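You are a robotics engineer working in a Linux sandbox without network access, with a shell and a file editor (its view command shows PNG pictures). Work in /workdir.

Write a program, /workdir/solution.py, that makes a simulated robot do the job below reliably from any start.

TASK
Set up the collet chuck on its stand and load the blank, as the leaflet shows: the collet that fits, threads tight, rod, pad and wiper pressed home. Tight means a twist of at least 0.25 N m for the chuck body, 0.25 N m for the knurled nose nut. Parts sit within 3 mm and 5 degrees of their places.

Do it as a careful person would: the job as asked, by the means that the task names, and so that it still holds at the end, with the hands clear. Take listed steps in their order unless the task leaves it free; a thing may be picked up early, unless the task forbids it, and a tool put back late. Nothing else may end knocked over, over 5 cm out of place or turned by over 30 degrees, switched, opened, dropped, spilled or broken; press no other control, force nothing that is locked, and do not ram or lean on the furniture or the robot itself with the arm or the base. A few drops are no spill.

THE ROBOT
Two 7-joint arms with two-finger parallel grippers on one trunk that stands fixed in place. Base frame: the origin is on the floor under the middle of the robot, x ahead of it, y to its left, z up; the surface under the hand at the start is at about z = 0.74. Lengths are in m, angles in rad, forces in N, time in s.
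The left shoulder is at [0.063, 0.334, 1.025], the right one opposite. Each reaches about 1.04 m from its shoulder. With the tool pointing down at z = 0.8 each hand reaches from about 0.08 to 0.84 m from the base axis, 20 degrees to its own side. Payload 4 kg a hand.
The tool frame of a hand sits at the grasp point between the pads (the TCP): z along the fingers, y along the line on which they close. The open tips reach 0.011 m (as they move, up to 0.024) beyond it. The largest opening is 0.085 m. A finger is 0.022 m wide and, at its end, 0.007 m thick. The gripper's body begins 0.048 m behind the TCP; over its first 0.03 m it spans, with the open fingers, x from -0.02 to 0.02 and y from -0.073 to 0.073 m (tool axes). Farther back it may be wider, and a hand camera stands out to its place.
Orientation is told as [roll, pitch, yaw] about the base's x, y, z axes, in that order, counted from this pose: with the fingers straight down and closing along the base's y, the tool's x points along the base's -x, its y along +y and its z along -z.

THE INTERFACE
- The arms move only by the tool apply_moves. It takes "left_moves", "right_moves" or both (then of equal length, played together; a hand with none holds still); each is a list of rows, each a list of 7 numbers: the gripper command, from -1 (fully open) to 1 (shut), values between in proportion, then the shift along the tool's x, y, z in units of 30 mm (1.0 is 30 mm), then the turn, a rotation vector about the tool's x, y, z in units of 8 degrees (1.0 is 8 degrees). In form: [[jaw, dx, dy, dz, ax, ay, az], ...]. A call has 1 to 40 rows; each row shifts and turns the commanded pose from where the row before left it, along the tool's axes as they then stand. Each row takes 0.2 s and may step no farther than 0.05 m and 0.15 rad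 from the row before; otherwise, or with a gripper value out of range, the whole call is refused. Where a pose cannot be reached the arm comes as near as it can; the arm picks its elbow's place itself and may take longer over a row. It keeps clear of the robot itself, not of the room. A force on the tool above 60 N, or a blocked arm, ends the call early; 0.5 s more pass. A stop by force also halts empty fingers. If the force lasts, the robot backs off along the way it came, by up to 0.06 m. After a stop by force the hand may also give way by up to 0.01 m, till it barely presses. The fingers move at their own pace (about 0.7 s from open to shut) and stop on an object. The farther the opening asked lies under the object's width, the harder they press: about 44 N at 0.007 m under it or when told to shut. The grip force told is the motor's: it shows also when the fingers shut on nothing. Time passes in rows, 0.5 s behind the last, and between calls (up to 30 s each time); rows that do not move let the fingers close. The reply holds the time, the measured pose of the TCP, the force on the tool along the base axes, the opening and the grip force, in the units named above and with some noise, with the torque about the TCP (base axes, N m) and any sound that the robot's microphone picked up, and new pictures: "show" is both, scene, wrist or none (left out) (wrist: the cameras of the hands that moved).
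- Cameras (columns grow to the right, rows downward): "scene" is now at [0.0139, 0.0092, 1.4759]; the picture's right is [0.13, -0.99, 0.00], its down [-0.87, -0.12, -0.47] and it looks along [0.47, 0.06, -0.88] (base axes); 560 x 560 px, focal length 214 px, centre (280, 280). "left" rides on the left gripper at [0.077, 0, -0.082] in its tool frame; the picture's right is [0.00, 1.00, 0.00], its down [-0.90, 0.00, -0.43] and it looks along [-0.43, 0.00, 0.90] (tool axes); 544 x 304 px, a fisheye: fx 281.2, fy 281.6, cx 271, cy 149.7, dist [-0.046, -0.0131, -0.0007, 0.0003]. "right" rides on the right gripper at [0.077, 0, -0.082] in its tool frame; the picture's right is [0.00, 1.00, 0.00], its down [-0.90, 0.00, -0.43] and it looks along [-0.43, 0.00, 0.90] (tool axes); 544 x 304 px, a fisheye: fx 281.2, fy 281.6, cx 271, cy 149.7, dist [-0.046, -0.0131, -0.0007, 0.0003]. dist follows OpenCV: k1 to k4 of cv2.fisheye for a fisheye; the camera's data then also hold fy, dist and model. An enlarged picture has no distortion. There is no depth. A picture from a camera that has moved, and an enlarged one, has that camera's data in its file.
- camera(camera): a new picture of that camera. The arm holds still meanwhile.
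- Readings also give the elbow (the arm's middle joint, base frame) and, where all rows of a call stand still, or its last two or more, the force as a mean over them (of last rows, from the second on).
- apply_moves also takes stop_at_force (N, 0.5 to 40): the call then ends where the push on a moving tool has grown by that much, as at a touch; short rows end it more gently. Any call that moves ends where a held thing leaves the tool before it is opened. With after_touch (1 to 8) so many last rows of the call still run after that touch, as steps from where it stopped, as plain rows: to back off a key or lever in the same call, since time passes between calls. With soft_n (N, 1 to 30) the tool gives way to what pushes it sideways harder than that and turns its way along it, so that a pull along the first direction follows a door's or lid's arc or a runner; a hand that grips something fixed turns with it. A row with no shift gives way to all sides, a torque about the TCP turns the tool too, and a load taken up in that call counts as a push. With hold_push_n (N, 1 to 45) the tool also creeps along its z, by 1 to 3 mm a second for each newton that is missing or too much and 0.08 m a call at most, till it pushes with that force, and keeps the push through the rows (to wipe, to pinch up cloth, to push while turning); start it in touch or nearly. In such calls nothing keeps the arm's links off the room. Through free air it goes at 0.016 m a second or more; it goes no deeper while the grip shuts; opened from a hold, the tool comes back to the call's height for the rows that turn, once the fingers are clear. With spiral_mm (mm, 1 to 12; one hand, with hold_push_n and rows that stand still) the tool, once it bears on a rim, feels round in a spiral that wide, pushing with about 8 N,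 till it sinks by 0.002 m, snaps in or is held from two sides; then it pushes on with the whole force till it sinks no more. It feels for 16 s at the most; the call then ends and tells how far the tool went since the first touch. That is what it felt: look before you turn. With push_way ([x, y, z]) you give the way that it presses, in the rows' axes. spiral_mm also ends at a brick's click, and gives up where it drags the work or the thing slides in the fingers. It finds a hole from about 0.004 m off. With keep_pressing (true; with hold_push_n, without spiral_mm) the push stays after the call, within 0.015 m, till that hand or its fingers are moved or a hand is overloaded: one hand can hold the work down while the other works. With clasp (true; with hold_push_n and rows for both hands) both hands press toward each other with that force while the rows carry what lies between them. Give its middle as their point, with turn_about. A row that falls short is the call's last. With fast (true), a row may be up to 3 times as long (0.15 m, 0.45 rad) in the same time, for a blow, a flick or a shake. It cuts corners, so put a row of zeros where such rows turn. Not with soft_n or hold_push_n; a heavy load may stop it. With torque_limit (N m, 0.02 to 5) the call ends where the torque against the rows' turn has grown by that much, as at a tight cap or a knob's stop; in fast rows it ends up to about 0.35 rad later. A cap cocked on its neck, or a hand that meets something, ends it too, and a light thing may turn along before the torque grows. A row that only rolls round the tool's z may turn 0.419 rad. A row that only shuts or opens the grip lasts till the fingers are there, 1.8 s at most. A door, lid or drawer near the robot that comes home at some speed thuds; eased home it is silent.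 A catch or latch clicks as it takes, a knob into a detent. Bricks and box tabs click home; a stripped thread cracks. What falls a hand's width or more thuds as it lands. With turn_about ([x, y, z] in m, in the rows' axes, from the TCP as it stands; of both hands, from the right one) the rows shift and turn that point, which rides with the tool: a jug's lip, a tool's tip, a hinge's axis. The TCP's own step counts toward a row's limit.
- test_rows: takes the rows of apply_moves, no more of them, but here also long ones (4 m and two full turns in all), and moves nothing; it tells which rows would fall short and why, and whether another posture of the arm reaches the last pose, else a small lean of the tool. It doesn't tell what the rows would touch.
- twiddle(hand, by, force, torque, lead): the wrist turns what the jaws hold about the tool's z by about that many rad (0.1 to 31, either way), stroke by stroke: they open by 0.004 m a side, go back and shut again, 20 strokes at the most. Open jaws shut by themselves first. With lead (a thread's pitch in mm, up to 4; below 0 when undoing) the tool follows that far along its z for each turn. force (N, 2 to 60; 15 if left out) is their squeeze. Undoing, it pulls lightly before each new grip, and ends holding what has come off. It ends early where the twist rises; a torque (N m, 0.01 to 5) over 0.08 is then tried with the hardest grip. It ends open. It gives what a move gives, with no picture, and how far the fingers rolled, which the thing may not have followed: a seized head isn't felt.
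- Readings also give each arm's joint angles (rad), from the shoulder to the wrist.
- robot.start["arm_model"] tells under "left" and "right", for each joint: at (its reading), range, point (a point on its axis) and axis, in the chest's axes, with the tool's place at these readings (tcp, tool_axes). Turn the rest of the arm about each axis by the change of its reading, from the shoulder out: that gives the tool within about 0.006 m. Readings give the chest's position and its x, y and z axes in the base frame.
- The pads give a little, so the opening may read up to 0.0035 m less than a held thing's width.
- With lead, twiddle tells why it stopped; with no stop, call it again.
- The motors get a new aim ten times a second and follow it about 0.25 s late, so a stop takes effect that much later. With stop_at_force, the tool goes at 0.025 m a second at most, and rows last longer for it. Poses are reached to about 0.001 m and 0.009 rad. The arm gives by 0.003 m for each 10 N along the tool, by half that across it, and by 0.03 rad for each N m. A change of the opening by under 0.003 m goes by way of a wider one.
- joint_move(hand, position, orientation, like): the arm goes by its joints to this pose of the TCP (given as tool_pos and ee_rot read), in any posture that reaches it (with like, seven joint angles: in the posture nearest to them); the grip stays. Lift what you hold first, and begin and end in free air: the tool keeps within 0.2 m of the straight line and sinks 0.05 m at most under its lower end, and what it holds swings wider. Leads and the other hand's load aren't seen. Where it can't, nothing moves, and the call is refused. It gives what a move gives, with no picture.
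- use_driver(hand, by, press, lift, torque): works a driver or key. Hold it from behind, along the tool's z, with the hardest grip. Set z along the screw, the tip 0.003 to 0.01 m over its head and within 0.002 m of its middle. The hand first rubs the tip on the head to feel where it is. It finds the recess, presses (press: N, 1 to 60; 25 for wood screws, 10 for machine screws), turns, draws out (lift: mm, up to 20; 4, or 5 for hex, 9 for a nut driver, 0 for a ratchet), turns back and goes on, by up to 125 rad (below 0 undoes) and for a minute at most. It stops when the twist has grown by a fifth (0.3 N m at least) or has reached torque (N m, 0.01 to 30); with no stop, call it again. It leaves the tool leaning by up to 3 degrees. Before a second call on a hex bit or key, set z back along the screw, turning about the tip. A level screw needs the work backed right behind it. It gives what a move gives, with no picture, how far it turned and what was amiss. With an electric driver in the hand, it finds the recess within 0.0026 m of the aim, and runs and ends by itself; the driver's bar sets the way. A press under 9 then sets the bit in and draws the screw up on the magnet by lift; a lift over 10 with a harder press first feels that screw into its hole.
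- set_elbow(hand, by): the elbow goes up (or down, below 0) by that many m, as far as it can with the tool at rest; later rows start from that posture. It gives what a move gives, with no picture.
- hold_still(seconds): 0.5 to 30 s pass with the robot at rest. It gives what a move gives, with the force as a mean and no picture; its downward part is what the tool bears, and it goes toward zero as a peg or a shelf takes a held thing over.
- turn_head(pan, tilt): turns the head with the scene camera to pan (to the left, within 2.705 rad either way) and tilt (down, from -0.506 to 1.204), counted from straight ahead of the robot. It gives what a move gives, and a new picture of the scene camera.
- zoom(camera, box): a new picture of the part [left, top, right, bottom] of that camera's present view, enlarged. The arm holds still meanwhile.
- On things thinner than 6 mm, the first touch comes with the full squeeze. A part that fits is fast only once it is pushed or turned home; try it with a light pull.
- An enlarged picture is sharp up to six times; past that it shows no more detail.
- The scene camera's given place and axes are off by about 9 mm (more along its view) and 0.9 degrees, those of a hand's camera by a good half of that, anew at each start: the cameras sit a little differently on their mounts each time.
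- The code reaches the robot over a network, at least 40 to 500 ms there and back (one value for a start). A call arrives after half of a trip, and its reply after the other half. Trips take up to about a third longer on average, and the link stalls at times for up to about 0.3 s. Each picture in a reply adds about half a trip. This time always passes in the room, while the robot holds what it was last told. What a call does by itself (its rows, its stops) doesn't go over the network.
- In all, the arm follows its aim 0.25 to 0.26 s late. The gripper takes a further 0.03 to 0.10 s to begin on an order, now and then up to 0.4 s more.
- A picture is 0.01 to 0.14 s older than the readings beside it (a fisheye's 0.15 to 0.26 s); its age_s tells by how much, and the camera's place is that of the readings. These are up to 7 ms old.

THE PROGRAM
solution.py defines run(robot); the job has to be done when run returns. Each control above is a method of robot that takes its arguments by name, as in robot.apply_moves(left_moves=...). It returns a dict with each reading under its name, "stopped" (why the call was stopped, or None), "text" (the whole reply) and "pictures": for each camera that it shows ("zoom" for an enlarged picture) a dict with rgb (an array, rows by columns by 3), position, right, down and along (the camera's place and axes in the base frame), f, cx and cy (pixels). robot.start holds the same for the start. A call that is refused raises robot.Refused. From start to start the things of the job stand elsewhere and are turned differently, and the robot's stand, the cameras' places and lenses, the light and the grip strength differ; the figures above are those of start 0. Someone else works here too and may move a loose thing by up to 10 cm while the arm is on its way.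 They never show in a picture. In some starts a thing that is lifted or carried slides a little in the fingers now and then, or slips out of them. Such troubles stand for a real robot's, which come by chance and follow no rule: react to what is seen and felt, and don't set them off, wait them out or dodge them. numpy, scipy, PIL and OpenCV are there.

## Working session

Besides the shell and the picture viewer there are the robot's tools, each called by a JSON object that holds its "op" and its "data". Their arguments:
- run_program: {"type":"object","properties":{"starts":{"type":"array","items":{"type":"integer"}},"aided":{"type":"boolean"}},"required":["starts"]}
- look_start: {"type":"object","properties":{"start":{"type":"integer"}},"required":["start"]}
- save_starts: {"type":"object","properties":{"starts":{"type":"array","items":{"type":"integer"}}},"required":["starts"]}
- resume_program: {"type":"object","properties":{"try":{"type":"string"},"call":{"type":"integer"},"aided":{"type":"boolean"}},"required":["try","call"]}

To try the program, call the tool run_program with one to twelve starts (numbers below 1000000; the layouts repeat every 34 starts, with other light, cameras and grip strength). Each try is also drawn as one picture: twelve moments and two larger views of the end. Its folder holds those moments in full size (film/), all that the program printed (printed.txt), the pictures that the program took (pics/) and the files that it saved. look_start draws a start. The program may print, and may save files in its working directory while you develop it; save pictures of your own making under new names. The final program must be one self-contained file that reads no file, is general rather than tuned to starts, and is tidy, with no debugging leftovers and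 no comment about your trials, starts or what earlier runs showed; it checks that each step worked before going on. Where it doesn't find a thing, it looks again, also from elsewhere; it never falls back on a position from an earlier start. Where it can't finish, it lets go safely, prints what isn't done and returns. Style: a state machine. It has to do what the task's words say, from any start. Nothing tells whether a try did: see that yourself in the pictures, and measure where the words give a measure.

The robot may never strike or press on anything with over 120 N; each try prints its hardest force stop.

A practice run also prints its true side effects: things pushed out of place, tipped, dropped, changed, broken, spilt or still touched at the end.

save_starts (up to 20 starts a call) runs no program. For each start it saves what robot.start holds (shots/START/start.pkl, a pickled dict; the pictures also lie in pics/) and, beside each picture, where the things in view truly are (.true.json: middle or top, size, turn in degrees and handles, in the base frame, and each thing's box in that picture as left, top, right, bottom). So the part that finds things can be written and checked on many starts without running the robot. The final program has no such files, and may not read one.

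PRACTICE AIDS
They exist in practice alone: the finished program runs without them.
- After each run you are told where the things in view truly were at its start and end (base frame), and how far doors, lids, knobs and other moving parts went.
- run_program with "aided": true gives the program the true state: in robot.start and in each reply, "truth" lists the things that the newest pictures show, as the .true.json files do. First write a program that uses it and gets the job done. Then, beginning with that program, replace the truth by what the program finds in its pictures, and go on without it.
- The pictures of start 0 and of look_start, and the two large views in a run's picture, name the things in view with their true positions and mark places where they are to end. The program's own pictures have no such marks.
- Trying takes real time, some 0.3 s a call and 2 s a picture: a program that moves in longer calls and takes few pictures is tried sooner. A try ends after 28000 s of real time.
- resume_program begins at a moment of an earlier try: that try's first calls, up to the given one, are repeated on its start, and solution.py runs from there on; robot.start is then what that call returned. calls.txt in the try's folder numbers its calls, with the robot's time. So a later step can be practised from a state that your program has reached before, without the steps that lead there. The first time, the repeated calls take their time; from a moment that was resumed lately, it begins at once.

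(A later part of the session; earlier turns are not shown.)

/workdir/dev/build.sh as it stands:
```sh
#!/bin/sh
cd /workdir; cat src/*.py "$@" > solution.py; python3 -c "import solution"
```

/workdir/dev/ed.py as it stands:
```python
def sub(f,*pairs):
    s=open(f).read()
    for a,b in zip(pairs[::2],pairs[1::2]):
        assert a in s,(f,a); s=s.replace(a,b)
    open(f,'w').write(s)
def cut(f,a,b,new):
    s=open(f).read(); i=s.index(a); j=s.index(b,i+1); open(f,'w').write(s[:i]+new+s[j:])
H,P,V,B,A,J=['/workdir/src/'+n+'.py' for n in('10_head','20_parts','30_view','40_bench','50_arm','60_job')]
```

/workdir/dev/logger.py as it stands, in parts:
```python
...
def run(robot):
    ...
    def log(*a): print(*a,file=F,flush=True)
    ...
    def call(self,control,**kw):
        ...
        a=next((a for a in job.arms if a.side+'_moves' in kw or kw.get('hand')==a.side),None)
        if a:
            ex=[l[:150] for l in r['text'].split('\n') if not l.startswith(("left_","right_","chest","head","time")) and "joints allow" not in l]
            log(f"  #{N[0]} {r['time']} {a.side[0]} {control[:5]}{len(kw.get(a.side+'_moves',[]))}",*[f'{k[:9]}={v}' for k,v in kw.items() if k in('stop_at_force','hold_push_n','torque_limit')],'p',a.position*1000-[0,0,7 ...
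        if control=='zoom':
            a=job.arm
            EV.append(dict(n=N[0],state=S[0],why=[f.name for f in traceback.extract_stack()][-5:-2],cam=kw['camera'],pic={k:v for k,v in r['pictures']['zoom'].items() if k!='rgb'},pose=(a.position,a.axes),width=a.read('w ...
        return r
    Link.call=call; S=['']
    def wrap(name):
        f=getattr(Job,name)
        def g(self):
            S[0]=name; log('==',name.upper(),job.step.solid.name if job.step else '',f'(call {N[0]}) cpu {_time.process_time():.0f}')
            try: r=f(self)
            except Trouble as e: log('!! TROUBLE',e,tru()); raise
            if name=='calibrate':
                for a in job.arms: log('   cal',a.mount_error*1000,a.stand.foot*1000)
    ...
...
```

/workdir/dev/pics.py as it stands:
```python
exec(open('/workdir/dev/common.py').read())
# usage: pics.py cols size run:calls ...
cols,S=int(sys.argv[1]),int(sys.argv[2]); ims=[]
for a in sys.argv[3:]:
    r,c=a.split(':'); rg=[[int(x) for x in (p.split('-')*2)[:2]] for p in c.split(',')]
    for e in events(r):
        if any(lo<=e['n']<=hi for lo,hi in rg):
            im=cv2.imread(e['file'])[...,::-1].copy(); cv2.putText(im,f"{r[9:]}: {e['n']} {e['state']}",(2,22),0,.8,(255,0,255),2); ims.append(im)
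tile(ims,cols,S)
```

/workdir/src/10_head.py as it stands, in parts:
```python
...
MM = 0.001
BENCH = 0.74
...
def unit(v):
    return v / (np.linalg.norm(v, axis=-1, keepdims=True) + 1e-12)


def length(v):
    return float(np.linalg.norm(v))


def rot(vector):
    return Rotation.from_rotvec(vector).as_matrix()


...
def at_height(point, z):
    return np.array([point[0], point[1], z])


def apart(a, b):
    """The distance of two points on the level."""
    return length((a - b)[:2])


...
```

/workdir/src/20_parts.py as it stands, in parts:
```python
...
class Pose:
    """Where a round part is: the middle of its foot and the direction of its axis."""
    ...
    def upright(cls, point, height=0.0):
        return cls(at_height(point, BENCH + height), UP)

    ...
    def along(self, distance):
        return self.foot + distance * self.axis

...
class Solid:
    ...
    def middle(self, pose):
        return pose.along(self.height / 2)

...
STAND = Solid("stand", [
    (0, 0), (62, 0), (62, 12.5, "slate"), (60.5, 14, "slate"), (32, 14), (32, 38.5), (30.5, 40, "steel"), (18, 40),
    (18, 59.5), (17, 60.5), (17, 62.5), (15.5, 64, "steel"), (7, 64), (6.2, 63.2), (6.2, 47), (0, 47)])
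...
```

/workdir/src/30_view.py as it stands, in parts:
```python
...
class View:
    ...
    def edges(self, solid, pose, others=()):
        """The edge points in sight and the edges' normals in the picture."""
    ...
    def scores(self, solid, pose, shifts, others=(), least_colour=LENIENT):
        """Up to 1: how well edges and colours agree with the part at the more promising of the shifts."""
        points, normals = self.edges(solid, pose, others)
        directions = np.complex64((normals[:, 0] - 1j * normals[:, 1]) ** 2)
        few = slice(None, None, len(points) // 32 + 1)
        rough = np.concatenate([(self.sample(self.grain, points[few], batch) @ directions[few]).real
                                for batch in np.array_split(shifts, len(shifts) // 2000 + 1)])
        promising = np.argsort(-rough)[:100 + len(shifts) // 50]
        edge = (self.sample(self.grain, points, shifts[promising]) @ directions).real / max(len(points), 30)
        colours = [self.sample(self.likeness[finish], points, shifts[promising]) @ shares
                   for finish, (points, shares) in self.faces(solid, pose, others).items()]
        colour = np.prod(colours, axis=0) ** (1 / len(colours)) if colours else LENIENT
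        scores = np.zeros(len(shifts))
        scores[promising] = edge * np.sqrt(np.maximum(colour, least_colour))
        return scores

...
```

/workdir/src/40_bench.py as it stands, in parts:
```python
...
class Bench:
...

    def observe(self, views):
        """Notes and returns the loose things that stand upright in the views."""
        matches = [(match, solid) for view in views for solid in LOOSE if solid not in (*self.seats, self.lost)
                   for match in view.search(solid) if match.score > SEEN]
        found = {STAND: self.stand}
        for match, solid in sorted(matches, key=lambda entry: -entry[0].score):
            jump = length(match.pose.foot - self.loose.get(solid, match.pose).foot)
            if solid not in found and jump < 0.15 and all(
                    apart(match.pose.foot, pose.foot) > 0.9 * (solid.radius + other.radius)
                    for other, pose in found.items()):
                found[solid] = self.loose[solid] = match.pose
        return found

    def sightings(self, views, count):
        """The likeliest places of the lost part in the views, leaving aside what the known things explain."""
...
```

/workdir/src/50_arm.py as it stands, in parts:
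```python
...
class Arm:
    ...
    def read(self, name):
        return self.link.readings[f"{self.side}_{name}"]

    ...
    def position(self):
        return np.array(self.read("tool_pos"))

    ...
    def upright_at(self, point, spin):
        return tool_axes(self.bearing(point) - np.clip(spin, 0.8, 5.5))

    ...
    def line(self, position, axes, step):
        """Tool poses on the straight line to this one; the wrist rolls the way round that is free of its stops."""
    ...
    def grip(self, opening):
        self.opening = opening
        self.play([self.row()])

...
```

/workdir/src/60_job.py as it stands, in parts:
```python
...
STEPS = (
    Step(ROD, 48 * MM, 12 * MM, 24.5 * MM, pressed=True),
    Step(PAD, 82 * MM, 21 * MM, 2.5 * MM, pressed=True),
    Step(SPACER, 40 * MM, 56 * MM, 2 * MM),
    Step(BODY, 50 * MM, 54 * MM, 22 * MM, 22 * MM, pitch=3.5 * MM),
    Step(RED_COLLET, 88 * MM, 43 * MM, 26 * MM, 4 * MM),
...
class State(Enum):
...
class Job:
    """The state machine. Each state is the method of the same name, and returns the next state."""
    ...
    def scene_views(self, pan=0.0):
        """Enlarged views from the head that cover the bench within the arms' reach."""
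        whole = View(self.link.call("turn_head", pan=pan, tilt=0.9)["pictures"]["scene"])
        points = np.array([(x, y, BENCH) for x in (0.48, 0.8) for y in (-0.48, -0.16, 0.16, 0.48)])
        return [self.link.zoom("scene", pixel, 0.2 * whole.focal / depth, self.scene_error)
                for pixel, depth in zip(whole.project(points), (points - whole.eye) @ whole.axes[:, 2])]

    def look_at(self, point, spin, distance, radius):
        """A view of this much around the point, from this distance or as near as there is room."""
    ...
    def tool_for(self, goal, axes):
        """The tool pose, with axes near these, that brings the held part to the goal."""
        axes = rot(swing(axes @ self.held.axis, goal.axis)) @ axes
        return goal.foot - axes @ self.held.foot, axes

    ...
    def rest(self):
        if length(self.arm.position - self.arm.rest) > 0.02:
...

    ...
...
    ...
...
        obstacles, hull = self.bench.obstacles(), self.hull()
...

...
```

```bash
    def held_straight(self):
        return self.held.axis[2] < -np.cos(0.06) and abs(self.held.foot[0]) < 3 * MM

    def held_pose(self):
        return self.held.out_of(self.arm.position, self.arm.axes)

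    def engaged(self, pose):
        """Whether the part sits squarely on the stack, so that no more than turning or pressing is left."""
        return pose.tilt < 0.06 and apart(pose.foot, self.arm.stand.foot) < 3 * MM and self.step.has_landed(pose)

    def assembles(self, arm):
        """Whether the arm reaches over the stack with the part upright."""
        height = BENCH + self.bench.top + self.MARGIN + self.step.tips + tip_reach(self.step.width)
        return arm.reaches(at_height(arm.stand.foot, height), TOOL_DOWN)

    def tool_for(self, goal, axes):
        """The tool pose, with axes near these, that brings the held part to the goal."""
        axes = rot(swing(axes @ self.held.axis, goal.axis)) @ axes
        return goal.foot - axes @ self.held.foot, axes

    def hull(self):
        """The boxes around the working hand and its load, or around its fingers as they are and as they are told."""
        boxes = Arm.hull(self.arm.read("width"))
        if not self.held:
            return np.concatenate([boxes, Arm.hull(self.arm.opening)[:3]])
        shell = self.held.place(self.step.solid.shell)
        return np.concatenate([boxes, [np.transpose([shell.min(axis=0), shell.max(axis=0)])]])

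    def plan_grasp(self):
        """The grasp with room for the hand that leaves the fewest further moves."""
        step, solid = self.step, self.step.solid
        poses = [self.bench.loose[solid]]
        if solid.reversible and poses[0].tilt > 1:
            poses.append(solid.reversed(poses[0]))
        obstacles = self.bench.obstacles(without=solid)
        obstacles = obstacles[np.linalg.norm(obstacles - poses[0].foot, axis=1) < 0.35]
        grasps = []
        for pose, axes in ((pose, axes) for pose in poses for axes in step.grips(pose)):
            position = step.grip_position(pose, axes)
            above, held = position + self.RISE * UP, pose.into(position, axes)
            arms = [arm for arm in self.arms if arm.reaches(position, axes) and arm.reaches(above, axes)
                    and Arm.SPIN_RANGE[0] < arm.spin_at(position, axes) < Arm.SPIN_RANGE[1]]
            hull = Arm.hull(min(step.grip_width(held) + self.PLAY, Arm.MAX_OPENING))
            laying = arms and headroom(hull[2:], position, axes) > 8 * MM and step.laying(held)
            if not laying:
                continue
            tilt, slant, _ = laying
            room = min(clearance(hull, place, axes, obstacles) for place in np.linspace(position, above, 3))
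            for arm in arms if room > 0 else []:
                spin, direct = arm.spin_at(position, axes), tilt == 0 and abs(slant) < 0.05 and self.assembles(arm)
                further_moves = 3 * (not direct) + 6 * tilt + 3 * by_the_ends(held)
                awkwardness = (3 * max(abs(slant), length(split_axes(axes)[1])) + 2 * arm.stretch(position, axes)
                               + 0.5 * (arm is not self.arm) + 0.1 * abs(spin - arm.spin) + 0.05 * abs(spin - np.pi))
                tightness = max(8 * MM - room, 0) / MM - 20 * room
                grasps.append(Grasp(further_moves + awkwardness + tightness, arm, pose, axes, step.grip_width(held)))
        if not grasps:
            raise Trouble(f"no hand gets at the {solid.name}")
        return min(grasps)

    def plan_spot(self):
        """The tool pose that puts the held part on a free spot, within easy reach of the hand that takes it next."""
        arm, obstacles, hull = self.arm, self.bench.obstacles(), self.hull()
        taker = arm if self.assembles(arm) else min(self.arms, key=lambda each: apart(each.stand.foot, each.shoulder))
        laying = self.step.laying(self.held)
        if not laying:
            raise Trouble(f"the {self.step.solid.name} cannot be laid down as it is held")
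        tilt, lean, offset = laying
        options = []
        for spot in lattice((LEVEL[0], 0.18, 0.03), (LEVEL[1], 0.45, 0.03)) + [0.54, 0, 0]:
            room = np.linalg.norm((obstacles - spot)[:, :2], axis=1).min()
            if room < 0.06 or not taker.reaches(at_height(spot, BENCH + 0.25), TOOL_DOWN):
                continue
            outward = at_height(spot - arm.shoulder, 0)
            for spin in np.linspace(0.8, 5.5, 13):
                yaw = arm.bearing(spot) - spin
                position, axes = spot + rot(UP * yaw) @ offset, tool_axes(yaw, lean)
                if arm.reaches(position, axes) and arm.reaches(position + 0.1 * UP, axes):
                    hard_to_raise = abs(unit(outward) @ axes @ self.held.axis) + 3 * abs(length(outward) - 0.5)
                    cost = (length(position - arm.position) + length(position - arm.stand.foot)
                            + 20 * max(0.11 - room, 0) + 0.1 * abs(spin - arm.spin) + tilt * hard_to_raise)
                    options.append((cost, position, axes))
        for _, position, axes in sorted(options, key=lambda option: option[0]):
            if clearance(hull, position, axes, obstacles) > 30 * MM:
                return position, axes
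        raise Trouble("there is no free spot within reach")

    # Moving

    def use(self, arm):
        """Makes this the working arm; the other one rests."""
        if arm is not self.arm:
            self.rest()
            self.arm = arm

    def use_nearer(self, place):
        self.use(min(self.arms, key=lambda arm: max(apart(place, arm.shoulder), 0.6) - 0.06 * (arm is self.arm)))

    def rest(self):
        if length(self.arm.position - self.arm.rest) > 0.02:
            self.travel(self.arm.rest, self.arm.upright_at(self.arm.rest, self.arm.spin))

    def travel(self, position, axes):
        """Takes the empty hand to the pose: up as far as need be to clear everything, across, and down."""
        arm, step = self.arm, 35 * MM
        height = max(*self.least_heights(arm.line(position, axes, 15 * MM)), min(arm.position[2], position[2]))
        line = arm.line(position, axes, step)
        across = [(arm.within_reach(at_height(place, height), turned), turned) for place, turned in line]
        arm.follow([line[0], *across, line[-1]], step)

    def carry(self, position, axes):
        """Takes the held part to the pose gently and low: round what is in the way, or else over it."""
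        arm, step = self.arm, 16 * MM
        line = arm.line(position, axes, 0.8 * step)
        places, turns = map(np.array, zip(*line))
        detours = self.bench.detours(places, self.step.solid.radius + 15 * MM + self.MARGIN)
        places = next((way for way in detours if all(map(arm.reaches, way[1:-1], turns[1:-1]))), places)
        heights = maximum_filter1d(self.least_heights(zip(places, turns)), 3)
        across = [(arm.within_reach(at_height(place, height), turned), turned)
                  for place, height, turned in zip(places, heights, turns)]
        arm.follow([line[0], *across, line[-1]], step)

    def least_heights(self, poses):
        obstacles, hull = self.bench.obstacles(), self.hull()
        return [least_height(hull, *pose, obstacles, self.MARGIN) for pose in poses]

    def lift_clear(self):
        """Lifts the held part off the bench, or squares it with the stack and draws it off that."""
        arm, solid, pose = self.arm, self.step.solid, self.held_pose()
        on_stack = apart(solid.middle(pose), arm.stand.foot) < 20 * MM
        if on_stack and 0.06 < pose.tilt < 0.8:
            highest_on_foot = pose.foot[2] + solid.radius * np.sin(pose.tilt)
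            arm.move(*self.tool_for(Pose(at_height(arm.stand.foot, highest_on_foot), UP), arm.axes), step=4 * MM)
        lowest = self.held_pose().place(solid.shell)[:, 2].min()
        rise = BENCH + self.bench.top * on_stack + self.MARGIN - lowest
        if rise > 5 * MM:
            arm.move(arm.within_reach(arm.position + rise * UP, arm.axes), step=10 * MM)

    def lower_held(self, force):
        """Lowers the held part, keeping it on the stand's axis, till it bears with this force."""
        arm, step = self.arm, self.step
        limit = arm.push + force
        for _ in range(20):
            foot = self.held_pose().foot
            free = length(arm.read("contact_force")[:2]) < 3
            touched = arm.lower(8 * MM, max(limit - arm.push, 1), aside=at_height(self.aim - foot, 0) * free)
            if not self.gripping():
                raise Trouble(f"the {step.solid.name} has left the fingers")
            if touched or self.held_pose().foot[2] < BENCH + step.seat - 5 * MM:
                break

    def let_go(self):
        """Opens the fingers and lifts them clear of the part."""
        arm = self.arm
        self.held = None
        arm.grip(arm.opening or min(max(self.step.width, arm.read("width")) + self.PLAY, Arm.MAX_OPENING))
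        arm.move(arm.within_reach(arm.position + self.RISE * UP, arm.axes))


def run(robot):
    Job(robot).run()
E
python3 - <<'E'
exec(open('/workdir/dev/ed.py').read())
sub('/workdir/dev/logger.py',
"""        m=fit0(self,solid,*a,**k); h=m.pose""","""        m=fit0(self,solid,*a,**k)
        if S[0]=='search': return m
        h=m.pose""",
"""    View.fit=fit
""","""    View.fit=fit
    ex0=Job.examine
    def examine(self,place):
        t=_time.process_time(); m=ex0(self,place); so=job.step.solid
        for e in EV[-4:]: e.update(place=place,seats={s.name:v for s,v in job.bench.seats.items()},result=(m.score,m.pose.foot,m.pose.axis))
        log(f'    @{N[0]} examine',place[:2]*1000,round(m.score,2),so.middle(m.pose)*1000-[0,0,740],'tilt %.1f'%np.degrees(m.pose.tilt),tru(),'cpu %.0f'%(_time.process_time()-t)); return m
    Job.examine=examine
""",
"and not(job.held and t['name'].endswith(job.step.solid.name))","and not((job.held or S[0]=='screw') and t['name'].endswith(job.step.solid.name))",
"part=job.step and","loose={s.name:(p.foot,p.axis) for s,p in job.bench.loose.items()},part=job.step and")
E
dev/build.sh dev/logger.py && python3 dev/a3.py
```

```text
99
8 147
Match(score=0.6606636302033445, pose=Pose(foot=array([0.58, 0.04, 0.74]), axis=array([0., 0., 1.]))) 266
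['stand', 'orange wiper ring', 'blue spacer ring', 'bronze thrust ring', 'brass stop pad', 'sleeve blank', 'knurled nose nut', 'stop rod', 'red band collet', 'green band collet', 'chuck body', 'stop rod holder'] 267
1600 268 20.651192802
['VmPeak:\t  741312 kB\n', 'VmSize:\t  741312 kB\n']
```

{"op": "run_program", "data": {"starts": [2,7], "aided": true}}

```text
start 2: the program ran to its end; ended at 826 s after 368 calls; force stops 0; side effects: none; picture: runs/012_start2/film.png
truly, at the start (base frame, m): blue spacer ring middle [0.795, 0.39, 0.745], turned 120.0 degrees; red band collet middle [0.619, -0.167, 0.761], turned -92.0 degrees; slim sleeve blank middle [0.561, -0.01, 0.775], turned -82.0 degrees; bronze thrust ring middle [0.571, 0.243, 0.744], turned -164.0 degrees; stop rod middle [0.739, 0.176, 0.762], turned -129.0 degrees; brass stop pad middle [0.649, 0.503, 0.747], turned 33.0 degrees; chuck body middle [0.781, 0.281, 0.771], turned -177.0 degrees; knurled nose nut middle [0.528, 0.133, 0.758], turned -46.0 degrees; orange wiper ring middle [0.696, -0.224, 0.747], turned 143.0 degrees; green band collet middle [0.66, -0.06, 0.761], turned -90.0 degrees; stop rod holder middle [0.66, 0.28, 0.749], turned -90.0 degrees
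truly, at the end (base frame, m): blue spacer ring middle [0.695, 0.11, 0.785], turned 93.0 degrees; red band collet middle [0.695, 0.111, 0.848], turned -68.0 degrees; slim sleeve blank middle [0.695, 0.11, 0.871], turned -68.0 degrees; bronze thrust ring middle [0.695, 0.111, 0.868], turned -173.0 degrees; stop rod middle [0.695, 0.11, 0.81], turned -135.0 degrees; brass stop pad middle [0.695, 0.11, 0.829], turned -2.0 degrees; chuck body middle [0.695, 0.11, 0.821], turned 143.0 degrees; knurled nose nut middle [0.695, 0.11, 0.861], turned -62.0 degrees; orange wiper ring middle [0.695, 0.11, 0.881], turned -170.0 degrees
PICK: the red band collet is not where it was
The chuck is set up and the blank is loaded.

start 7: the program ran to its end; ended at 175 s after 80 calls; force stops 0; side effects: none; picture: runs/012_start7/film.png
truly, at the start (base frame, m): blue spacer ring middle [0.479, 0.046, 0.745], turned 7.0 degrees; red band collet middle [0.78, -0.252, 0.761], turned 20.0 degrees; slim sleeve blank middle [0.776, -0.333, 0.775], turned -125.0 degrees; bronze thrust ring middle [0.628, 0.494, 0.744], turned 129.0 degrees; stop rod middle [0.722, 0.016, 0.762], turned 101.0 degrees; brass stop pad middle [0.689, 0.24, 0.747], turned 153.0 degrees; chuck body middle [0.745, 0.521, 0.771], turned -168.0 degrees; knurled nose nut middle [0.523, -0.276, 0.758], turned 71.0 degrees; orange wiper ring middle [0.723, -0.149, 0.747], turned 44.0 degrees; stop rod holder middle [0.61, 0.23, 0.749], turned -90.0 degrees; green band collet middle [0.61, -0.11, 0.761], turned -90.0 degrees
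truly, at the end (base frame, m): blue spacer ring middle [0.479, 0.046, 0.745], turned 7.0 degrees; red band collet middle [0.78, -0.252, 0.761], turned 20.0 degrees; slim sleeve blank middle [0.776, -0.333, 0.775], turned -125.0 degrees; bronze thrust ring middle [0.628, 0.494, 0.744], turned 129.0 degrees; stop rod middle [0.576, 0.002, 0.75], turned 123.0 degrees; brass stop pad middle [0.689, 0.24, 0.747], turned 153.0 degrees; chuck body middle [0.745, 0.521, 0.771], turned -168.0 degrees; knurled nose nut middle [0.523, -0.276, 0.758], turned 71.0 degrees; orange wiper ring middle [0.723, -0.149, 0.747], turned 44.0 degrees; stop rod holder middle [0.61, 0.23, 0.749], turned -90.0 degrees; chuck leaflet middle [0.91, 0.042, 0.873], turned -87.0 degrees; green band collet middle [0.61, -0.11, 0.761], turned -90.0 degrees; stores carton middle [0.998, 0.363, 0.79], turned -94.0 degrees
ALIGN: the left hand did not arrive: stopped in row 25 (left hand): the held thing left the tool; the commanded pose is now the measured one
PICK: no hand gets at the stop rod
CRASH
```

```bash
cd /workdir && sed -n '32,200p' runs/012_start7/log.txt | cut -c1-200; grep -E "examine|TROUBLE|MOVED" runs/012_start2/log.txt | cut -c1-170;  python3 dev/pics.py 5 320 012_start7:39-70
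```

```text
    @34 fit stop rod 0.72 [721.4  17.5  22.5] tilt 0.0 tool [-4.  -0.2 60.1] | T [722.  16.  22.] tilt 0 yaw 101.0
  #35 71.6 l apply3 p [720.4  18.4  49.5] spin 3.2 lean 0.101 F [-0.3  0.3 -0.4] w 28.4
  #36 72.6 l apply2 p [720.6  18.4  50.9] spin 3.2 lean 0.103 F [ 0.1 -0.3 -0.5] w 28.4
  #37 73.6 l apply2 p [719.6  18.4  50. ] spin 3.2 lean 0.103 F [-0.4 -0.6  0.3] w 28.4
  #38 74.6 l apply1 p [719.6  18.5  50.4] spin 3.2 lean 0.094 F [-0.8  0.6  0.6] w 11.7
== INSPECT stop rod (call 38) cpu 19
  #39 75.8 l apply3 p [719.   17.8  69.5] spin 3.2 lean 0.094 F [-0.4  0.4 -1.2] w 11.7
    @40 fit stop rod 0.69 [721.1  16.8  42.2] tilt 0.0 tool [-2.4 -0.5 49.3] | T [721.  16.  41.] tilt 1 yaw 101.0
    @40 fit stop rod 0.7 [721.1  16.8  42.3] tilt 0.0 tool [-2.3 -0.5 49.2] | T [721.  16.  41.] tilt 1 yaw 101.0
    @40 fit stop rod 0.69 [721.1  16.8  42.2] tilt 0.1 tool [-2.3 -0.5 49.3] | T [721.  16.  41.] tilt 1 yaw 101.0
== SET_DOWN stop rod (call 40) cpu 19
  #41 85.1 l apply36 p [ 478.6 -119.6   61.4] spin 3.1 lean 0.091 F [ 0.6  0.  -1.2] w 11.7 J [ 0.8  0.9  0.   1.3 -0.   0.9  0. ]
  #42 86.8 l apply7 stop_at_f=4 p [ 479.1 -118.6   50.2] spin 3.1 lean 0.091 F [-0.2 -0.3  1.1] w 11.7 stopped in row 5 (left hand): the force on the tool changed by as much as was asked; the commande
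  #43 88.2 l apply1 p [ 479.2 -118.6   50.2] spin 3.1 lean 0.091 F [-0.3  0.1 -0.2] w 27.6
  #44 89.8 l apply5 p [ 478.3 -118.2  100.1] spin 3.1 lean 0.091 F [ 0.5 -0.1  0.4] w 27.6
== LOCATE stop rod (call 44) cpu 20
  #45 93.7 l apply8 p [ 480.1 -119.9  171.6] spin 3.2 lean 0.005 F [0.6 0.7 0. ] w 85.0
== PICK stop rod (call 46) cpu 22
  #47 98.0 l apply8 p [ 479.7 -120.1   99.6] spin 3.2 lean 0.000 F [-0.2  0.2  0.9] w 27.4
    @48 fit stop rod 0.83 [ 480.4 -119.5   22.4] tilt 0.0 tool [-0.1 -0.9 99.2] | T [ 481. -120.   22.] tilt 0 yaw 84.0
  #49 99.8 l apply4 p [ 480.7 -119.6   58.9] spin 3.2 lean 0.004 F [-0.2 -0.1 -0.4] w 27.4
    @50 fit stop rod 0.81 [ 480.5 -119.3   22.6] tilt 0.0 tool [-0.1 -0.2 58.3] | T [ 481. -120.   22.] tilt 0 yaw 84.0
  #51 101.4 l apply2 p [ 479.7 -119.1   50.4] spin 3.2 lean 0.004 F [ 0.2  0.3 -0.8] w 27.4
  #52 102.4 l apply2 p [ 480.6 -119.    49.8] spin 3.2 lean 0.005 F [ 0.2 -0.8 -0.2] w 27.4
  #53 103.6 l apply1 p [ 480.5 -119.1   49.8] spin 3.2 lean 0.005 F [-0.4  0.2  0.2] w 11.9
== INSPECT stop rod (call 53) cpu 23
  #54 104.8 l apply3 p [ 480.8 -119.1   67.7] spin 3.2 lean 0.005 F [-0.1 -0.5 -0.5] w 11.9
    @55 fit stop rod 0.72 [ 480.9 -119.    40.5] tilt 0.0 tool [-0.1  0.1 49.2] | T [ 482. -120.   40.] tilt 0 yaw 84.0
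    @55 fit stop rod 0.73 [ 481.  -119.1   40.6] tilt 0.0 tool [-0.   0.1 49.1] | T [ 482. -120.   40.] tilt 0 yaw 84.0
    @55 fit stop rod 0.73 [ 480.9 -119.    40.5] tilt 0.0 tool [-0.   0.1 49.2] | T [ 482. -120.   40.] tilt 0 yaw 84.0
== ALIGN stop rod (call 55) cpu 24
  #56 111.1 l apply26 p [634.9  52.7 134.4] spin 3.2 lean 0.008 F [ 0.5  1.8 -0.1] w 0.0 stopped in row 25 (left hand): the held thing left the tool; the commanded pose is now the measured one J [ 0.5
!! TROUBLE the left hand did not arrive: stopped in row 25 (left hand): the held thing left the tool; the commanded pose is now the measured one | T [576.   2.  10.] tilt 103 yaw 123.0
== RECOVER stop rod (call 56) cpu 24
  #57 112.3 l apply1 p [633.9  51.6 133.3] spin 3.2 lean 0.006 F [0.  0.2 0.3] w 27.9
  #58 114.0 l apply5 p [632.8  52.1 182.4] spin 3.2 lean 0.006 F [ 0.1 -0.2 -0.3] w 27.9
== SEARCH stop rod (call 58) cpu 24
  #59 115.4 l apply4 p [644.5  61.3 159. ] spin 3.2 lean 0.005 F [ 0.1 -0.9  0.4] w 85.1
  #62 119.7 l apply16 p [645.3  61.  158.9] spin 1.4 lean 0.003 F [-0.2  0.8  0.7] w 85.1 J [ 0.6  0.9  0.4  0.9 -0.4  1.4 -1.6]
    @64 examine [644.4  61.2] 0.47 [652.  56.  41.] tilt 72.0 | T [576.   2.  10.] tilt 103 yaw 123.0 cpu 17
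== PICK stop rod (call 64) cpu 41
!! TROUBLE no hand gets at the stop rod | T [576.   2.  10.] tilt 103 yaw 123.0
== RECOVER stop rod (call 64) cpu 41
  #65 137.5 l apply1 p [645.3  60.9 159. ] spin 1.4 lean 0.003 F [-0.8 -0.5  1. ] w 85.1
  #66 139.1 l apply5 p [644.7  61.3 209.3] spin 1.4 lean 0.003 F [-0.3 -0.3  0. ] w 85.1
== SEARCH stop rod (call 66) cpu 41
  #67 140.9 l apply6 p [645.9  60.6 157.5] spin 1.4 lean 0.008 F [ 0.6  0.1 -0.3] w 85.1
  #70 145.3 l apply16 p [643.9  61.5 159.3] spin 3.2 lean 0.004 F [ 0.7 -0.4 -0.5] w 85.1 J [ 0.5  0.9  0.1  0.9 -0.1  1.3  0.1]
    @72 examine [644.4  61.2] 0.43 [643.6  53.9  49.3] tilt 154.2 | T [576.   2.  10.] tilt 103 yaw 123.0 cpu 17
  #73 163.6 l apply4 p [651.8  56.9 178.9] spin 3.2 lean 0.000 F [ 0.1  0.5 -0.2] w 85.1
  #75 169.8 l apply6 p [682.6  86.4 140.1] spin 3.2 lean 0.004 F [-0.6 -0.2  0.4] w 85.1
  #78 174.2 l apply16 p [683.4  85.2 139.5] spin 1.4 lean 0.004 F [0.3 0.4 0.2] w 85.1 J [ 0.5  1.   0.4  0.7 -0.3  1.4 -1.6]
CRASH Traceback (most recent call last):
  File "solution.py", line 1591, in run
    try: job.run()
         ~~~~~~~^^
  File "solution.py", line 1041, in run
    state = getattr(self, state.name.lower())()
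  File "solution.py", line 1568, in g
    try: r=f(self)
           ~^^^^^^
  File "solution.py", line 1114, in search
    match = self.examine(place)
  File "solution.py", line 1586, in examine
    t=_time.process_time(); m=ex0(self,place); so=job.step.solid
                              ~~~^^^^^^^^^^^^
  File "solution.py", line 1313, in examine
    return triangulate(solid, wide_views, close_views, low, high, self.bench.stack(arm.stand))
  File "solution.py", line 545, in triangulate
    pose = first.fit(solid, match.pose, *freedoms, others).pose
           ~~~~~~~~~^^^^^^^^^^^^^^^^^^^^^^^^^^^^^^^^^^^^^^
  File "solution.py", line 1579, in fit
    m=fit0(self,solid,*a,**k)
  File "solution.py", line 525, in fit
    misfits = [view.edge_misfit(solid, posed(values), reach, others) for view in views]
               ~~~~~~~~~~~~~~~~^^^^^^^^^^^^^^^^^^^^^^^^^^^^^^^^^^^^^
  File "solution.py", line 513, in edge_misfit
    targets, clarity = self.nearest_edges(points, normals, reach)
                       ~~~~~~~~~~~~~~~~~~^^^^^^^^^^^^^^^^^^^^^^^^
  File "solution.py", line 500, in nearest_edges
    dx, dy = (cv2.remap(slope, lines, None, cv2.INTER_CUBIC) for slope in self.slopes)
    ^^^^^^
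  File "solution.py", line 500, in <genexpr>
    dx, dy = (cv2.remap(slope, lines, None, cv2.INTER_CUBIC) for slope in self.slopes)
              ~~~~~~~~~^^^^^^^^^^^^^^^^^^^^^^^^^^^^^^^^^^^^^
cv2.error: OpenCV(4.12.0) /io/opencv/modules/imgproc/src/imgwarp.cpp:1703: error: (-215:Assertion failed) !_map1.empty() in function 'remap'


      MOVED red band collet [0.619, -0.167, 0.761] [0.564, -0.138, 0.761] 0
!! TROUBLE the red band collet is not where it was | T [ 564. -138.   21.] tilt 0 yaw -92.0
    @194 examine [ 564.3 -139.1] 0.76 [ 564.2 -138.5   20.4] tilt 0.5 | T [ 564. -138.   21.] tilt 0 yaw -92.0 cpu 22
```

View /workdir/pics/m1.png

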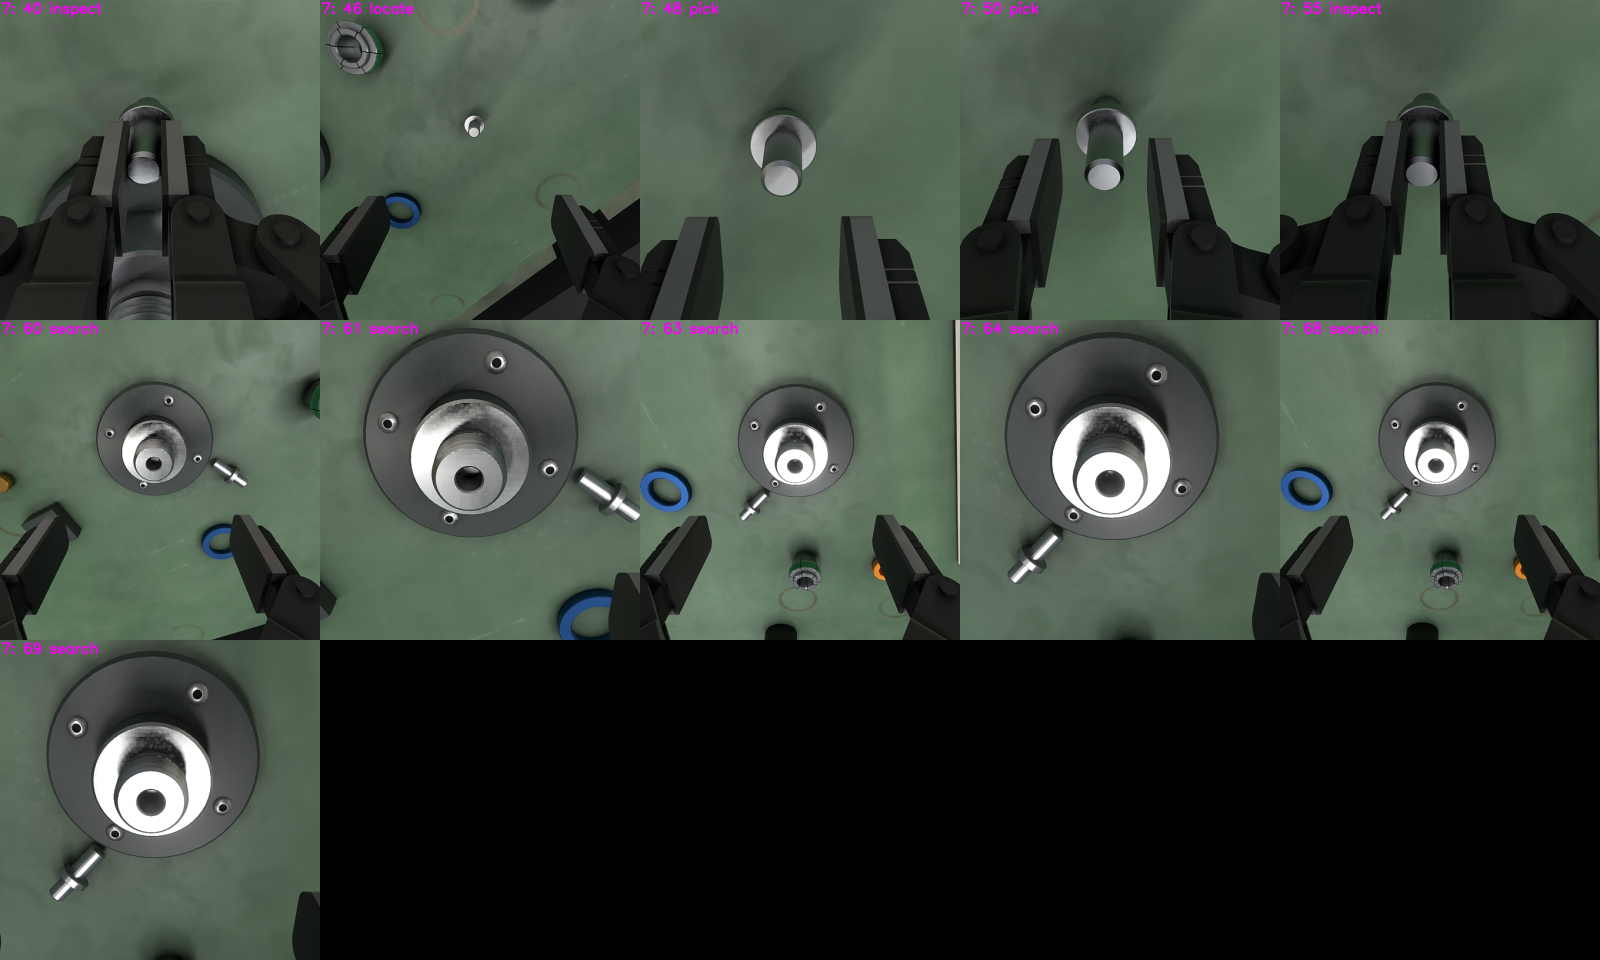

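```bash
cd /workdir && python3 - <<'E'
exec(open('/workdir/dev/ed.py').read())
sub(V,'''        points, normals = self.edges(solid, pose, others)
        targets, clarity''','''        points, normals = self.edges(solid, pose, others)
        if not len(points):
            return lambda trial: np.zeros(0)
        targets, clarity''')
sub(B,'''    def observe(self, views):''','''    def over_stand(self):
        """Points at the height of the stack all over the stand: a load is raised beside it, not above its base."""
        return STAND.shell * [1, 1, 0] + self.stand.along(self.top)

    def observe(self, views):''')
sub(J,'''        arm, step = self.arm, 35 * MM
        height = max(*self.least_heights(arm.line(position, axes, 15 * MM)), min(arm.position[2], position[2]))
''','''        arm, step = self.arm, 35 * MM
        heights = self.least_heights(arm.line(position, axes, 15 * MM), self.bench.obstacles())
        height = max(*heights, min(arm.position[2], position[2]))
''','''        heights = maximum_filter1d(self.least_heights(zip(places, turns)), 3)
''','''        obstacles = np.concatenate([self.bench.obstacles(), self.bench.over_stand()])
        heights = maximum_filter1d(self.least_heights(zip(places, turns), obstacles), 3)
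''','''    def least_heights(self, poses):
        obstacles, hull = self.bench.obstacles(), self.hull()
''','''    def least_heights(self, poses, obstacles):
        hull = self.hull()
''')
E
cat > dev/hb.py <<'E'


def DEV(job,robot,log,T):
    rng=np.random.default_rng(int(abs(sum(robot.start['left_tool_pos']))*1e5))
    todo=list(STEPS); TOP=dict(zip([s.solid for s in STEPS],[64,92,96,96,112,129,166,166,166]))
    ns=Job.next_step
    def next_step(self):
        ns(self); self.step=todo.pop(0) if todo else None
        return State.LOCATE if self.step else State.WITHDRAW
    def align(self):
        arm,so=self.arm,self.step.solid
        d=rng.uniform(.015,.11); way=unit(at_height(arm.position-arm.stand.foot,0))
        if apart(arm.stand.foot+way*d,arm.shoulder)>.66: way=-way
        log('== DROP',so.name,round(d*1000))
        p,A=self.tool_for(Pose.upright(arm.stand.foot+way*d,(TOP[so]+20)*MM),arm.upright_at(arm.stand.foot,arm.spin))
        self.carry(p,rot(rng.normal(0,.05,3)*[1,1,0])@A)
        self.last_seen=arm.position; self.held=None; arm.grip(min(.085,self.step.width+.03)); self.link.call('hold_still',seconds=3)
        return State.SEARCH
    def search(self):
        so=self.step.solid; self.bench.loose.pop(so,None); self.bench.lost=so; S[0]='search'
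        v=self.look_at(at_height(self.last_seen,BENCH),self.arm.spin,.18,.2)
        t=next(t for n,t in T.items() if n.endswith(so.name)); c=np.array(t['centre'])
        log('   sightings',so.name,np.array(self.bench.sightings([v],3))*1000,t)
        if apart(c,self.last_seen)>.15: self.rest(); self.scene_views(); t=next(t for n,t in T.items() if n.endswith(so.name)); c=np.array(t['centre'])
        log('   FELL',so.name,c*1000-[0,0,740],t['tilt'],'from stand',round(apart(c,self.arm.stand.foot)*1000))
        if c[2]>.7:
            try:
                m=self.examine(self.arm.stand.foot if apart(c,self.arm.stand.foot)<.025 else c+rng.uniform(-.008,.008,3))
                self.bench.loose[so]=m.pose if length(so.middle(m.pose)-c)<.01 else Pose.upright(c)
            except Trouble as e: log('ex',e)
        self.bench.lost=None
        return State.NEXT_STEP
    Job.next_step,Job.align,Job.search=next_step,align,search
E
sed -i "s/Link.call=call; S=\[''\]/Link.call=call/; s/^def run(robot):/S=['']\ndef run(robot):/" dev/logger.py; dev/build.sh dev/logger.py dev/hb.py
```

```text
(no output)
```

{"op": "run_program", "data": {"starts": [35,39,42,43,44,46], "aided": true}}

```text
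start 35: the program ran to its end; ended at 735 s after 318 calls; force stops 0; side effects: ck body on the floor; picture: runs/013_start35/film.png
truly, at the start (base frame, m): blue spacer ring middle [0.638, 0.488, 0.745], turned -113.0 degrees; red band collet middle [0.54, 0.084, 0.761], turned 96.0 degrees; slim sleeve blank middle [0.41, 0.048, 0.775], turned 3.0 degrees; bronze thrust ring middle [0.559, 0.591, 0.744], turned 172.0 degrees; stop rod middle [0.635, 0.27, 0.762], turned -114.0 degrees; brass stop pad middle [0.47, 0.291, 0.747], turned 133.0 degrees; chuck body middle [0.512, 0.494, 0.771], turned 54.0 degrees; knurled nose nut middle [0.679, 0.091, 0.758], turned 110.0 degrees; orange wiper ring middle [0.75, -0.141, 0.747], turned 126.0 degrees; green band collet middle [0.56, -0.01, 0.761], turned -90.0 degrees; stop rod holder middle [0.56, 0.33, 0.749], turned -90.0 degrees
truly, at the end (base frame, m): blue spacer ring middle [0.657, 0.291, 0.745], turned -131.0 degrees; red band collet middle [0.449, 0.171, 0.76], turned 72.0 degrees; slim sleeve blank middle [0.737, -0.144, 0.753], turned -73.0 degrees; bronze thrust ring middle [0.45, 0.398, 0.744], turned 152.0 degrees; stop rod middle [0.542, 0.208, 0.75], turned 72.0 degrees; brass stop pad middle [0.533, 0.264, 0.747], turned 131.0 degrees; chuck body middle [0.64, 1.44, 0.027], turned 65.0 degrees; knurled nose nut middle [0.746, 0.044, 0.758], turned 86.0 degrees; orange wiper ring middle [0.5, -0.048, 0.747], turned 40.0 degrees; stop rod holder middle [0.56, 0.33, 0.749], turned -90.0 degrees
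PICK: the brass stop pad is not where it was
ALIGN: the left hand did not arrive: stopped in row 25 (left hand): the held thing left the tool; the commanded pose is now the measured one
ALIGN: the left hand did not arrive: stopped in row 23 (left hand): the held thing left the tool; the commanded pose is now the measured one
Not done: stop rod, brass stop pad, blue spacer ring, chuck body, red band collet, sleeve blank, bronze thrust ring, knurled nose nut, orange wiper ring.

start 39: the program ran to its end; ended at 765 s after 280 calls; force stops 0; side effects: ck collet small was pushed out of place; picture: runs/013_start39/film.png
truly, at the start (base frame, m): blue spacer ring middle [0.426, 0.028, 0.745], turned 124.0 degrees; red band collet middle [0.478, -0.074, 0.761], turned -143.0 degrees; slim sleeve blank middle [0.402, -0.097, 0.775], turned 164.0 degrees; bronze thrust ring middle [0.663, 0.184, 0.744], turned 85.0 degrees; stop rod middle [0.621, 0.131, 0.762], turned 121.0 degrees; brass stop pad middle [0.589, 0.009, 0.747], turned -57.0 degrees; chuck body middle [0.668, 0.347, 0.771], turned 19.0 degrees; knurled nose nut middle [0.706, -0.22, 0.758], turned 64.0 degrees; orange wiper ring middle [0.651, -0.39, 0.747], turned 116.0 degrees; stop rod holder middle [0.56, 0.08, 0.749], turned -90.0 degrees; green band collet middle [0.56, -0.26, 0.761], turned -90.0 degrees
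truly, at the end (base frame, m): blue spacer ring middle [0.466, -0.006, 0.745], turned -10.0 degrees; red band collet middle [0.482, -0.083, 0.76], turned 104.0 degrees; slim sleeve blank middle [0.516, -0.017, 0.753], turned -10.0 degrees; bronze thrust ring middle [0.646, -0.23, 0.744], turned -105.0 degrees; stop rod middle [0.633, 0.033, 0.75], turned -16.0 degrees; brass stop pad middle [0.147, 0.127, 0.056], turned -3.0 degrees; chuck body middle [0.542, -0.167, 0.767], turned 145.0 degrees; knurled nose nut middle [0.811, -0.253, 0.758], turned -43.0 degrees; orange wiper ring middle [0.671, -0.392, 0.747], turned -112.0 degrees; tee-handle hex key middle [0.59, 0.815, 0.795], turned 0.0 degrees; green band collet middle [0.541, -0.33, 0.761], turned -75.0 degrees; key holder middle [0.59, 0.815, 0.762], turned -90.0 degrees
Not done: stop rod, brass stop pad, blue spacer ring, chuck body, red band collet, sleeve blank, bronze thrust ring, knurled nose nut, orange wiper ring.

start 42: the program ran to its end; ended at 648 s after 293 calls; force stops 0; side effects: none; picture: runs/013_start42/film.png
truly, at the start (base frame, m): blue spacer ring middle [0.769, 0.196, 0.745], turned 176.0 degrees; red band collet middle [0.727, -0.163, 0.761], turned 131.0 degrees; slim sleeve blank middle [0.715, -0.232, 0.775], turned 71.0 degrees; bronze thrust ring middle [0.632, 0.214, 0.744], turned 148.0 degrees; stop rod middle [0.611, 0.022, 0.762], turned -114.0 degrees; brass stop pad middle [0.609, 0.295, 0.747], turned -36.0 degrees; chuck body middle [0.718, 0.314, 0.771], turned 138.0 degrees; knurled nose nut middle [0.428, -0.046, 0.758], turned -39.0 degrees; orange wiper ring middle [0.599, -0.281, 0.747], turned 75.0 degrees; green band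 collet middle [0.61, -0.21, 0.761], turned -90.0 degrees; stop rod holder middle [0.61, 0.13, 0.749], turned -90.0 degrees
truly, at the end (base frame, m): blue spacer ring middle [0.517, 0.018, 0.745], turned 22.0 degrees; red band collet middle [0.592, 0.04, 0.761], turned 144.0 degrees; slim sleeve blank middle [0.835, -0.099, 0.753], turned -1.0 degrees; bronze thrust ring middle [0.636, 0.213, 0.744], turned 147.0 degrees; stop rod middle [0.663, 0.037, 0.75], turned -136.0 degrees; brass stop pad middle [0.625, 0.095, 0.747], turned -69.0 degrees; chuck body middle [0.881, 0.263, 0.767], turned -154.0 degrees; knurled nose nut middle [0.193, -0.069, 0.064], turned -26.0 degrees; orange wiper ring middle [0.652, -0.177, 0.747], turned 141.0 degrees
ALIGN: the left hand did not arrive: it fell short
INSPECT: the left hand did not arrive: stopped in row 3 (left hand): the held thing left the tool; the commanded pose is now the measured one
Not done: stop rod, brass stop pad, blue spacer ring, chuck body, red band collet, sleeve blank, bronze thrust ring, knurled nose nut, orange wiper ring.

start 43: the program ran to its end; ended at 623 s after 273 calls; force stops 0; side effects: none; picture: runs/013_start43/film.png
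truly, at the start (base frame, m): blue spacer ring middle [0.453, 0.409, 0.745], turned -140.0 degrees; red band collet middle [0.588, -0.238, 0.761], turned 4.0 degrees; slim sleeve blank middle [0.725, -0.374, 0.775], turned -164.0 degrees; bronze thrust ring middle [0.446, 0.094, 0.744], turned -19.0 degrees; stop rod middle [0.698, 0.024, 0.762], turned 159.0 degrees; brass stop pad middle [0.494, 0.017, 0.747], turned -95.0 degrees; chuck body middle [0.662, 0.176, 0.771], turned -30.0 degrees; knurled nose nut middle [0.464, -0.188, 0.758], turned -95.0 degrees; orange wiper ring middle [0.684, -0.072, 0.747], turned 100.0 degrees; green band collet middle [0.56, -0.16, 0.761], turned -90.0 degrees; stop rod holder middle [0.56, 0.18, 0.749], turned -90.0 degrees; chuck leaflet middle [0.845, 0.002, 0.873], turned -88.0 degrees
truly, at the end (base frame, m): blue spacer ring middle [0.585, 0.155, 0.756], turned -119.0 degrees; red band collet middle [0.821, -0.278, 0.76], turned -18.0 degrees; slim sleeve blank middle [0.585, -0.094, 0.753], turned -63.0 degrees; bronze thrust ring middle [0.515, 0.059, 0.744], turned -34.0 degrees; stop rod middle [0.516, -0.014, 0.752], turned 125.0 degrees; brass stop pad middle [0.519, 0.198, 0.751], turned -83.0 degrees; chuck body middle [0.599, 0.231, 0.767], turned 29.0 degrees; knurled nose nut middle [0.494, -0.08, 0.758], turned -85.0 degrees; orange wiper ring middle [0.729, -0.038, 0.747], turned -33.0 degrees
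ALIGN: the left hand did not arrive: stopped in row 20 (left hand): the held thing left the tool; the commanded pose is now the measured one
ALIGN: the right hand did not arrive: stopped in row 24 (right hand): the held thing left the tool; the commanded pose is now the measured one
ALIGN: the right hand did not arrive: stopped in row 20 (right hand): the held thing left the tool; the commanded pose is now the measured one
Not done: stop rod, brass stop pad, blue spacer ring, chuck body, red band collet, sleeve blank, bronze thrust ring, knurled nose nut, orange wiper ring.

start 44: the program ran to its end; ended at 692 s after 265 calls; force stops 0; side effects: ck collet was dropped, not set down; ck nut was dropped, not set down; ck blank was dropped, not set down; picture: runs/013_start44/film.png
truly, at the start (base frame, m): blue spacer ring middle [0.416, 0.03, 0.745], turned 21.0 degrees; red band collet middle [0.546, -0.425, 0.761], turned 110.0 degrees; slim sleeve blank middle [0.589, -0.32, 0.775], turned 122.0 degrees; bronze thrust ring middle [0.434, 0.344, 0.744], turned -114.0 degrees; stop rod middle [0.702, 0.104, 0.762], turned 138.0 degrees; brass stop pad middle [0.417, -0.058, 0.747], turned 9.0 degrees; chuck body middle [0.536, -0.133, 0.771], turned -26.0 degrees; knurled nose nut middle [0.683, -0.086, 0.758], turned -14.0 degrees; orange wiper ring middle [0.641, -0.247, 0.747], turned 141.0 degrees; stop rod holder middle [0.56, 0.13, 0.749], turned -90.0 degrees; green band collet middle [0.56, -0.21, 0.761], turned -90.0 degrees
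truly, at the end (base frame, m): blue spacer ring middle [0.499, -0.01, 0.745], turned 24.0 degrees; red band collet middle [0.583, -0.121, 0.761], turned 155.0 degrees; slim sleeve blank middle [0.601, -0.154, 0.752], turned -25.0 degrees; bronze thrust ring middle [0.49, 0.166, 0.744], turned 139.0 degrees; stop rod middle [0.173, 0.047, 0.056], turned -55.0 degrees; brass stop pad middle [0.486, -0.047, 0.747], turned 19.0 degrees; chuck body middle [0.696, 0.042, 0.767], turned -82.0 degrees; knurled nose nut middle [0.734, -0.167, 0.758], turned 159.0 degrees; orange wiper ring middle [0.729, -0.084, 0.747], turned 145.0 degrees; tee-handle hex key middle [0.59, 0.865, 0.795], turned 0.0 degrees
Not done: stop rod, brass stop pad, blue spacer ring, chuck body, red band collet, sleeve blank, bronze thrust ring, knurled nose nut, orange wiper ring.

start 46: the program ran to its end; ended at 725 s after 291 calls; force stops 0; side effects: ck blank was dropped, not set down; ck collet was dropped, not set down; ck nut was dropped, not set down; picture: runs/013_start46/film.png
truly, at the start (base frame, m): blue spacer ring middle [0.654, 0.234, 0.745], turned 76.0 degrees; red band collet middle [0.558, -0.269, 0.761], turned -132.0 degrees; slim sleeve blank middle [0.67, -0.335, 0.775], turned -129.0 degrees; bronze thrust ring middle [0.72, 0.371, 0.744], turned -135.0 degrees; stop rod middle [0.526, 0.04, 0.762], turned -98.0 degrees; brass stop pad middle [0.522, 0.098, 0.747], turned 135.0 degrees; chuck body middle [0.801, 0.304, 0.771], turned -160.0 degrees; knurled nose nut middle [0.644, -0.111, 0.758], turned 20.0 degrees; orange wiper ring middle [0.442, -0.022, 0.747], turned 60.0 degrees; green band collet middle [0.56, -0.16, 0.761],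 turned -90.0 degrees; stop rod holder middle [0.56, 0.18, 0.749], turned -90.0 degrees; chuck leaflet middle [0.839, -0.006, 0.873], turned -82.0 degrees
truly, at the end (base frame, m): blue spacer ring middle [0.662, 0.156, 0.745], turned 71.0 degrees; red band collet middle [0.564, -0.096, 0.76], turned 55.0 degrees; slim sleeve blank middle [0.718, -0.209, 0.753], turned 15.0 degrees; bronze thrust ring middle [0.63, 0.106, 0.744], turned -165.0 degrees; stop rod middle [0.545, 0.141, 0.75], turned 72.0 degrees; brass stop pad middle [0.491, 0.192, 0.747], turned 168.0 degrees; chuck body middle [0.388, 0.098, 0.767], turned -84.0 degrees; knurled nose nut middle [0.661, -0.167, 0.758], turned -10.0 degrees; orange wiper ring middle [0.446, 0.007, 0.747], turned 80.0 degrees
ALIGN: the left hand did not arrive: stopped in row 14 (left hand): the held thing left the tool; the commanded pose is now the measured one
Not done: stop rod, brass stop pad, blue spacer ring, chuck body, red band collet, sleeve blank, bronze thrust ring, knurled nose nut, orange wiper ring.
```

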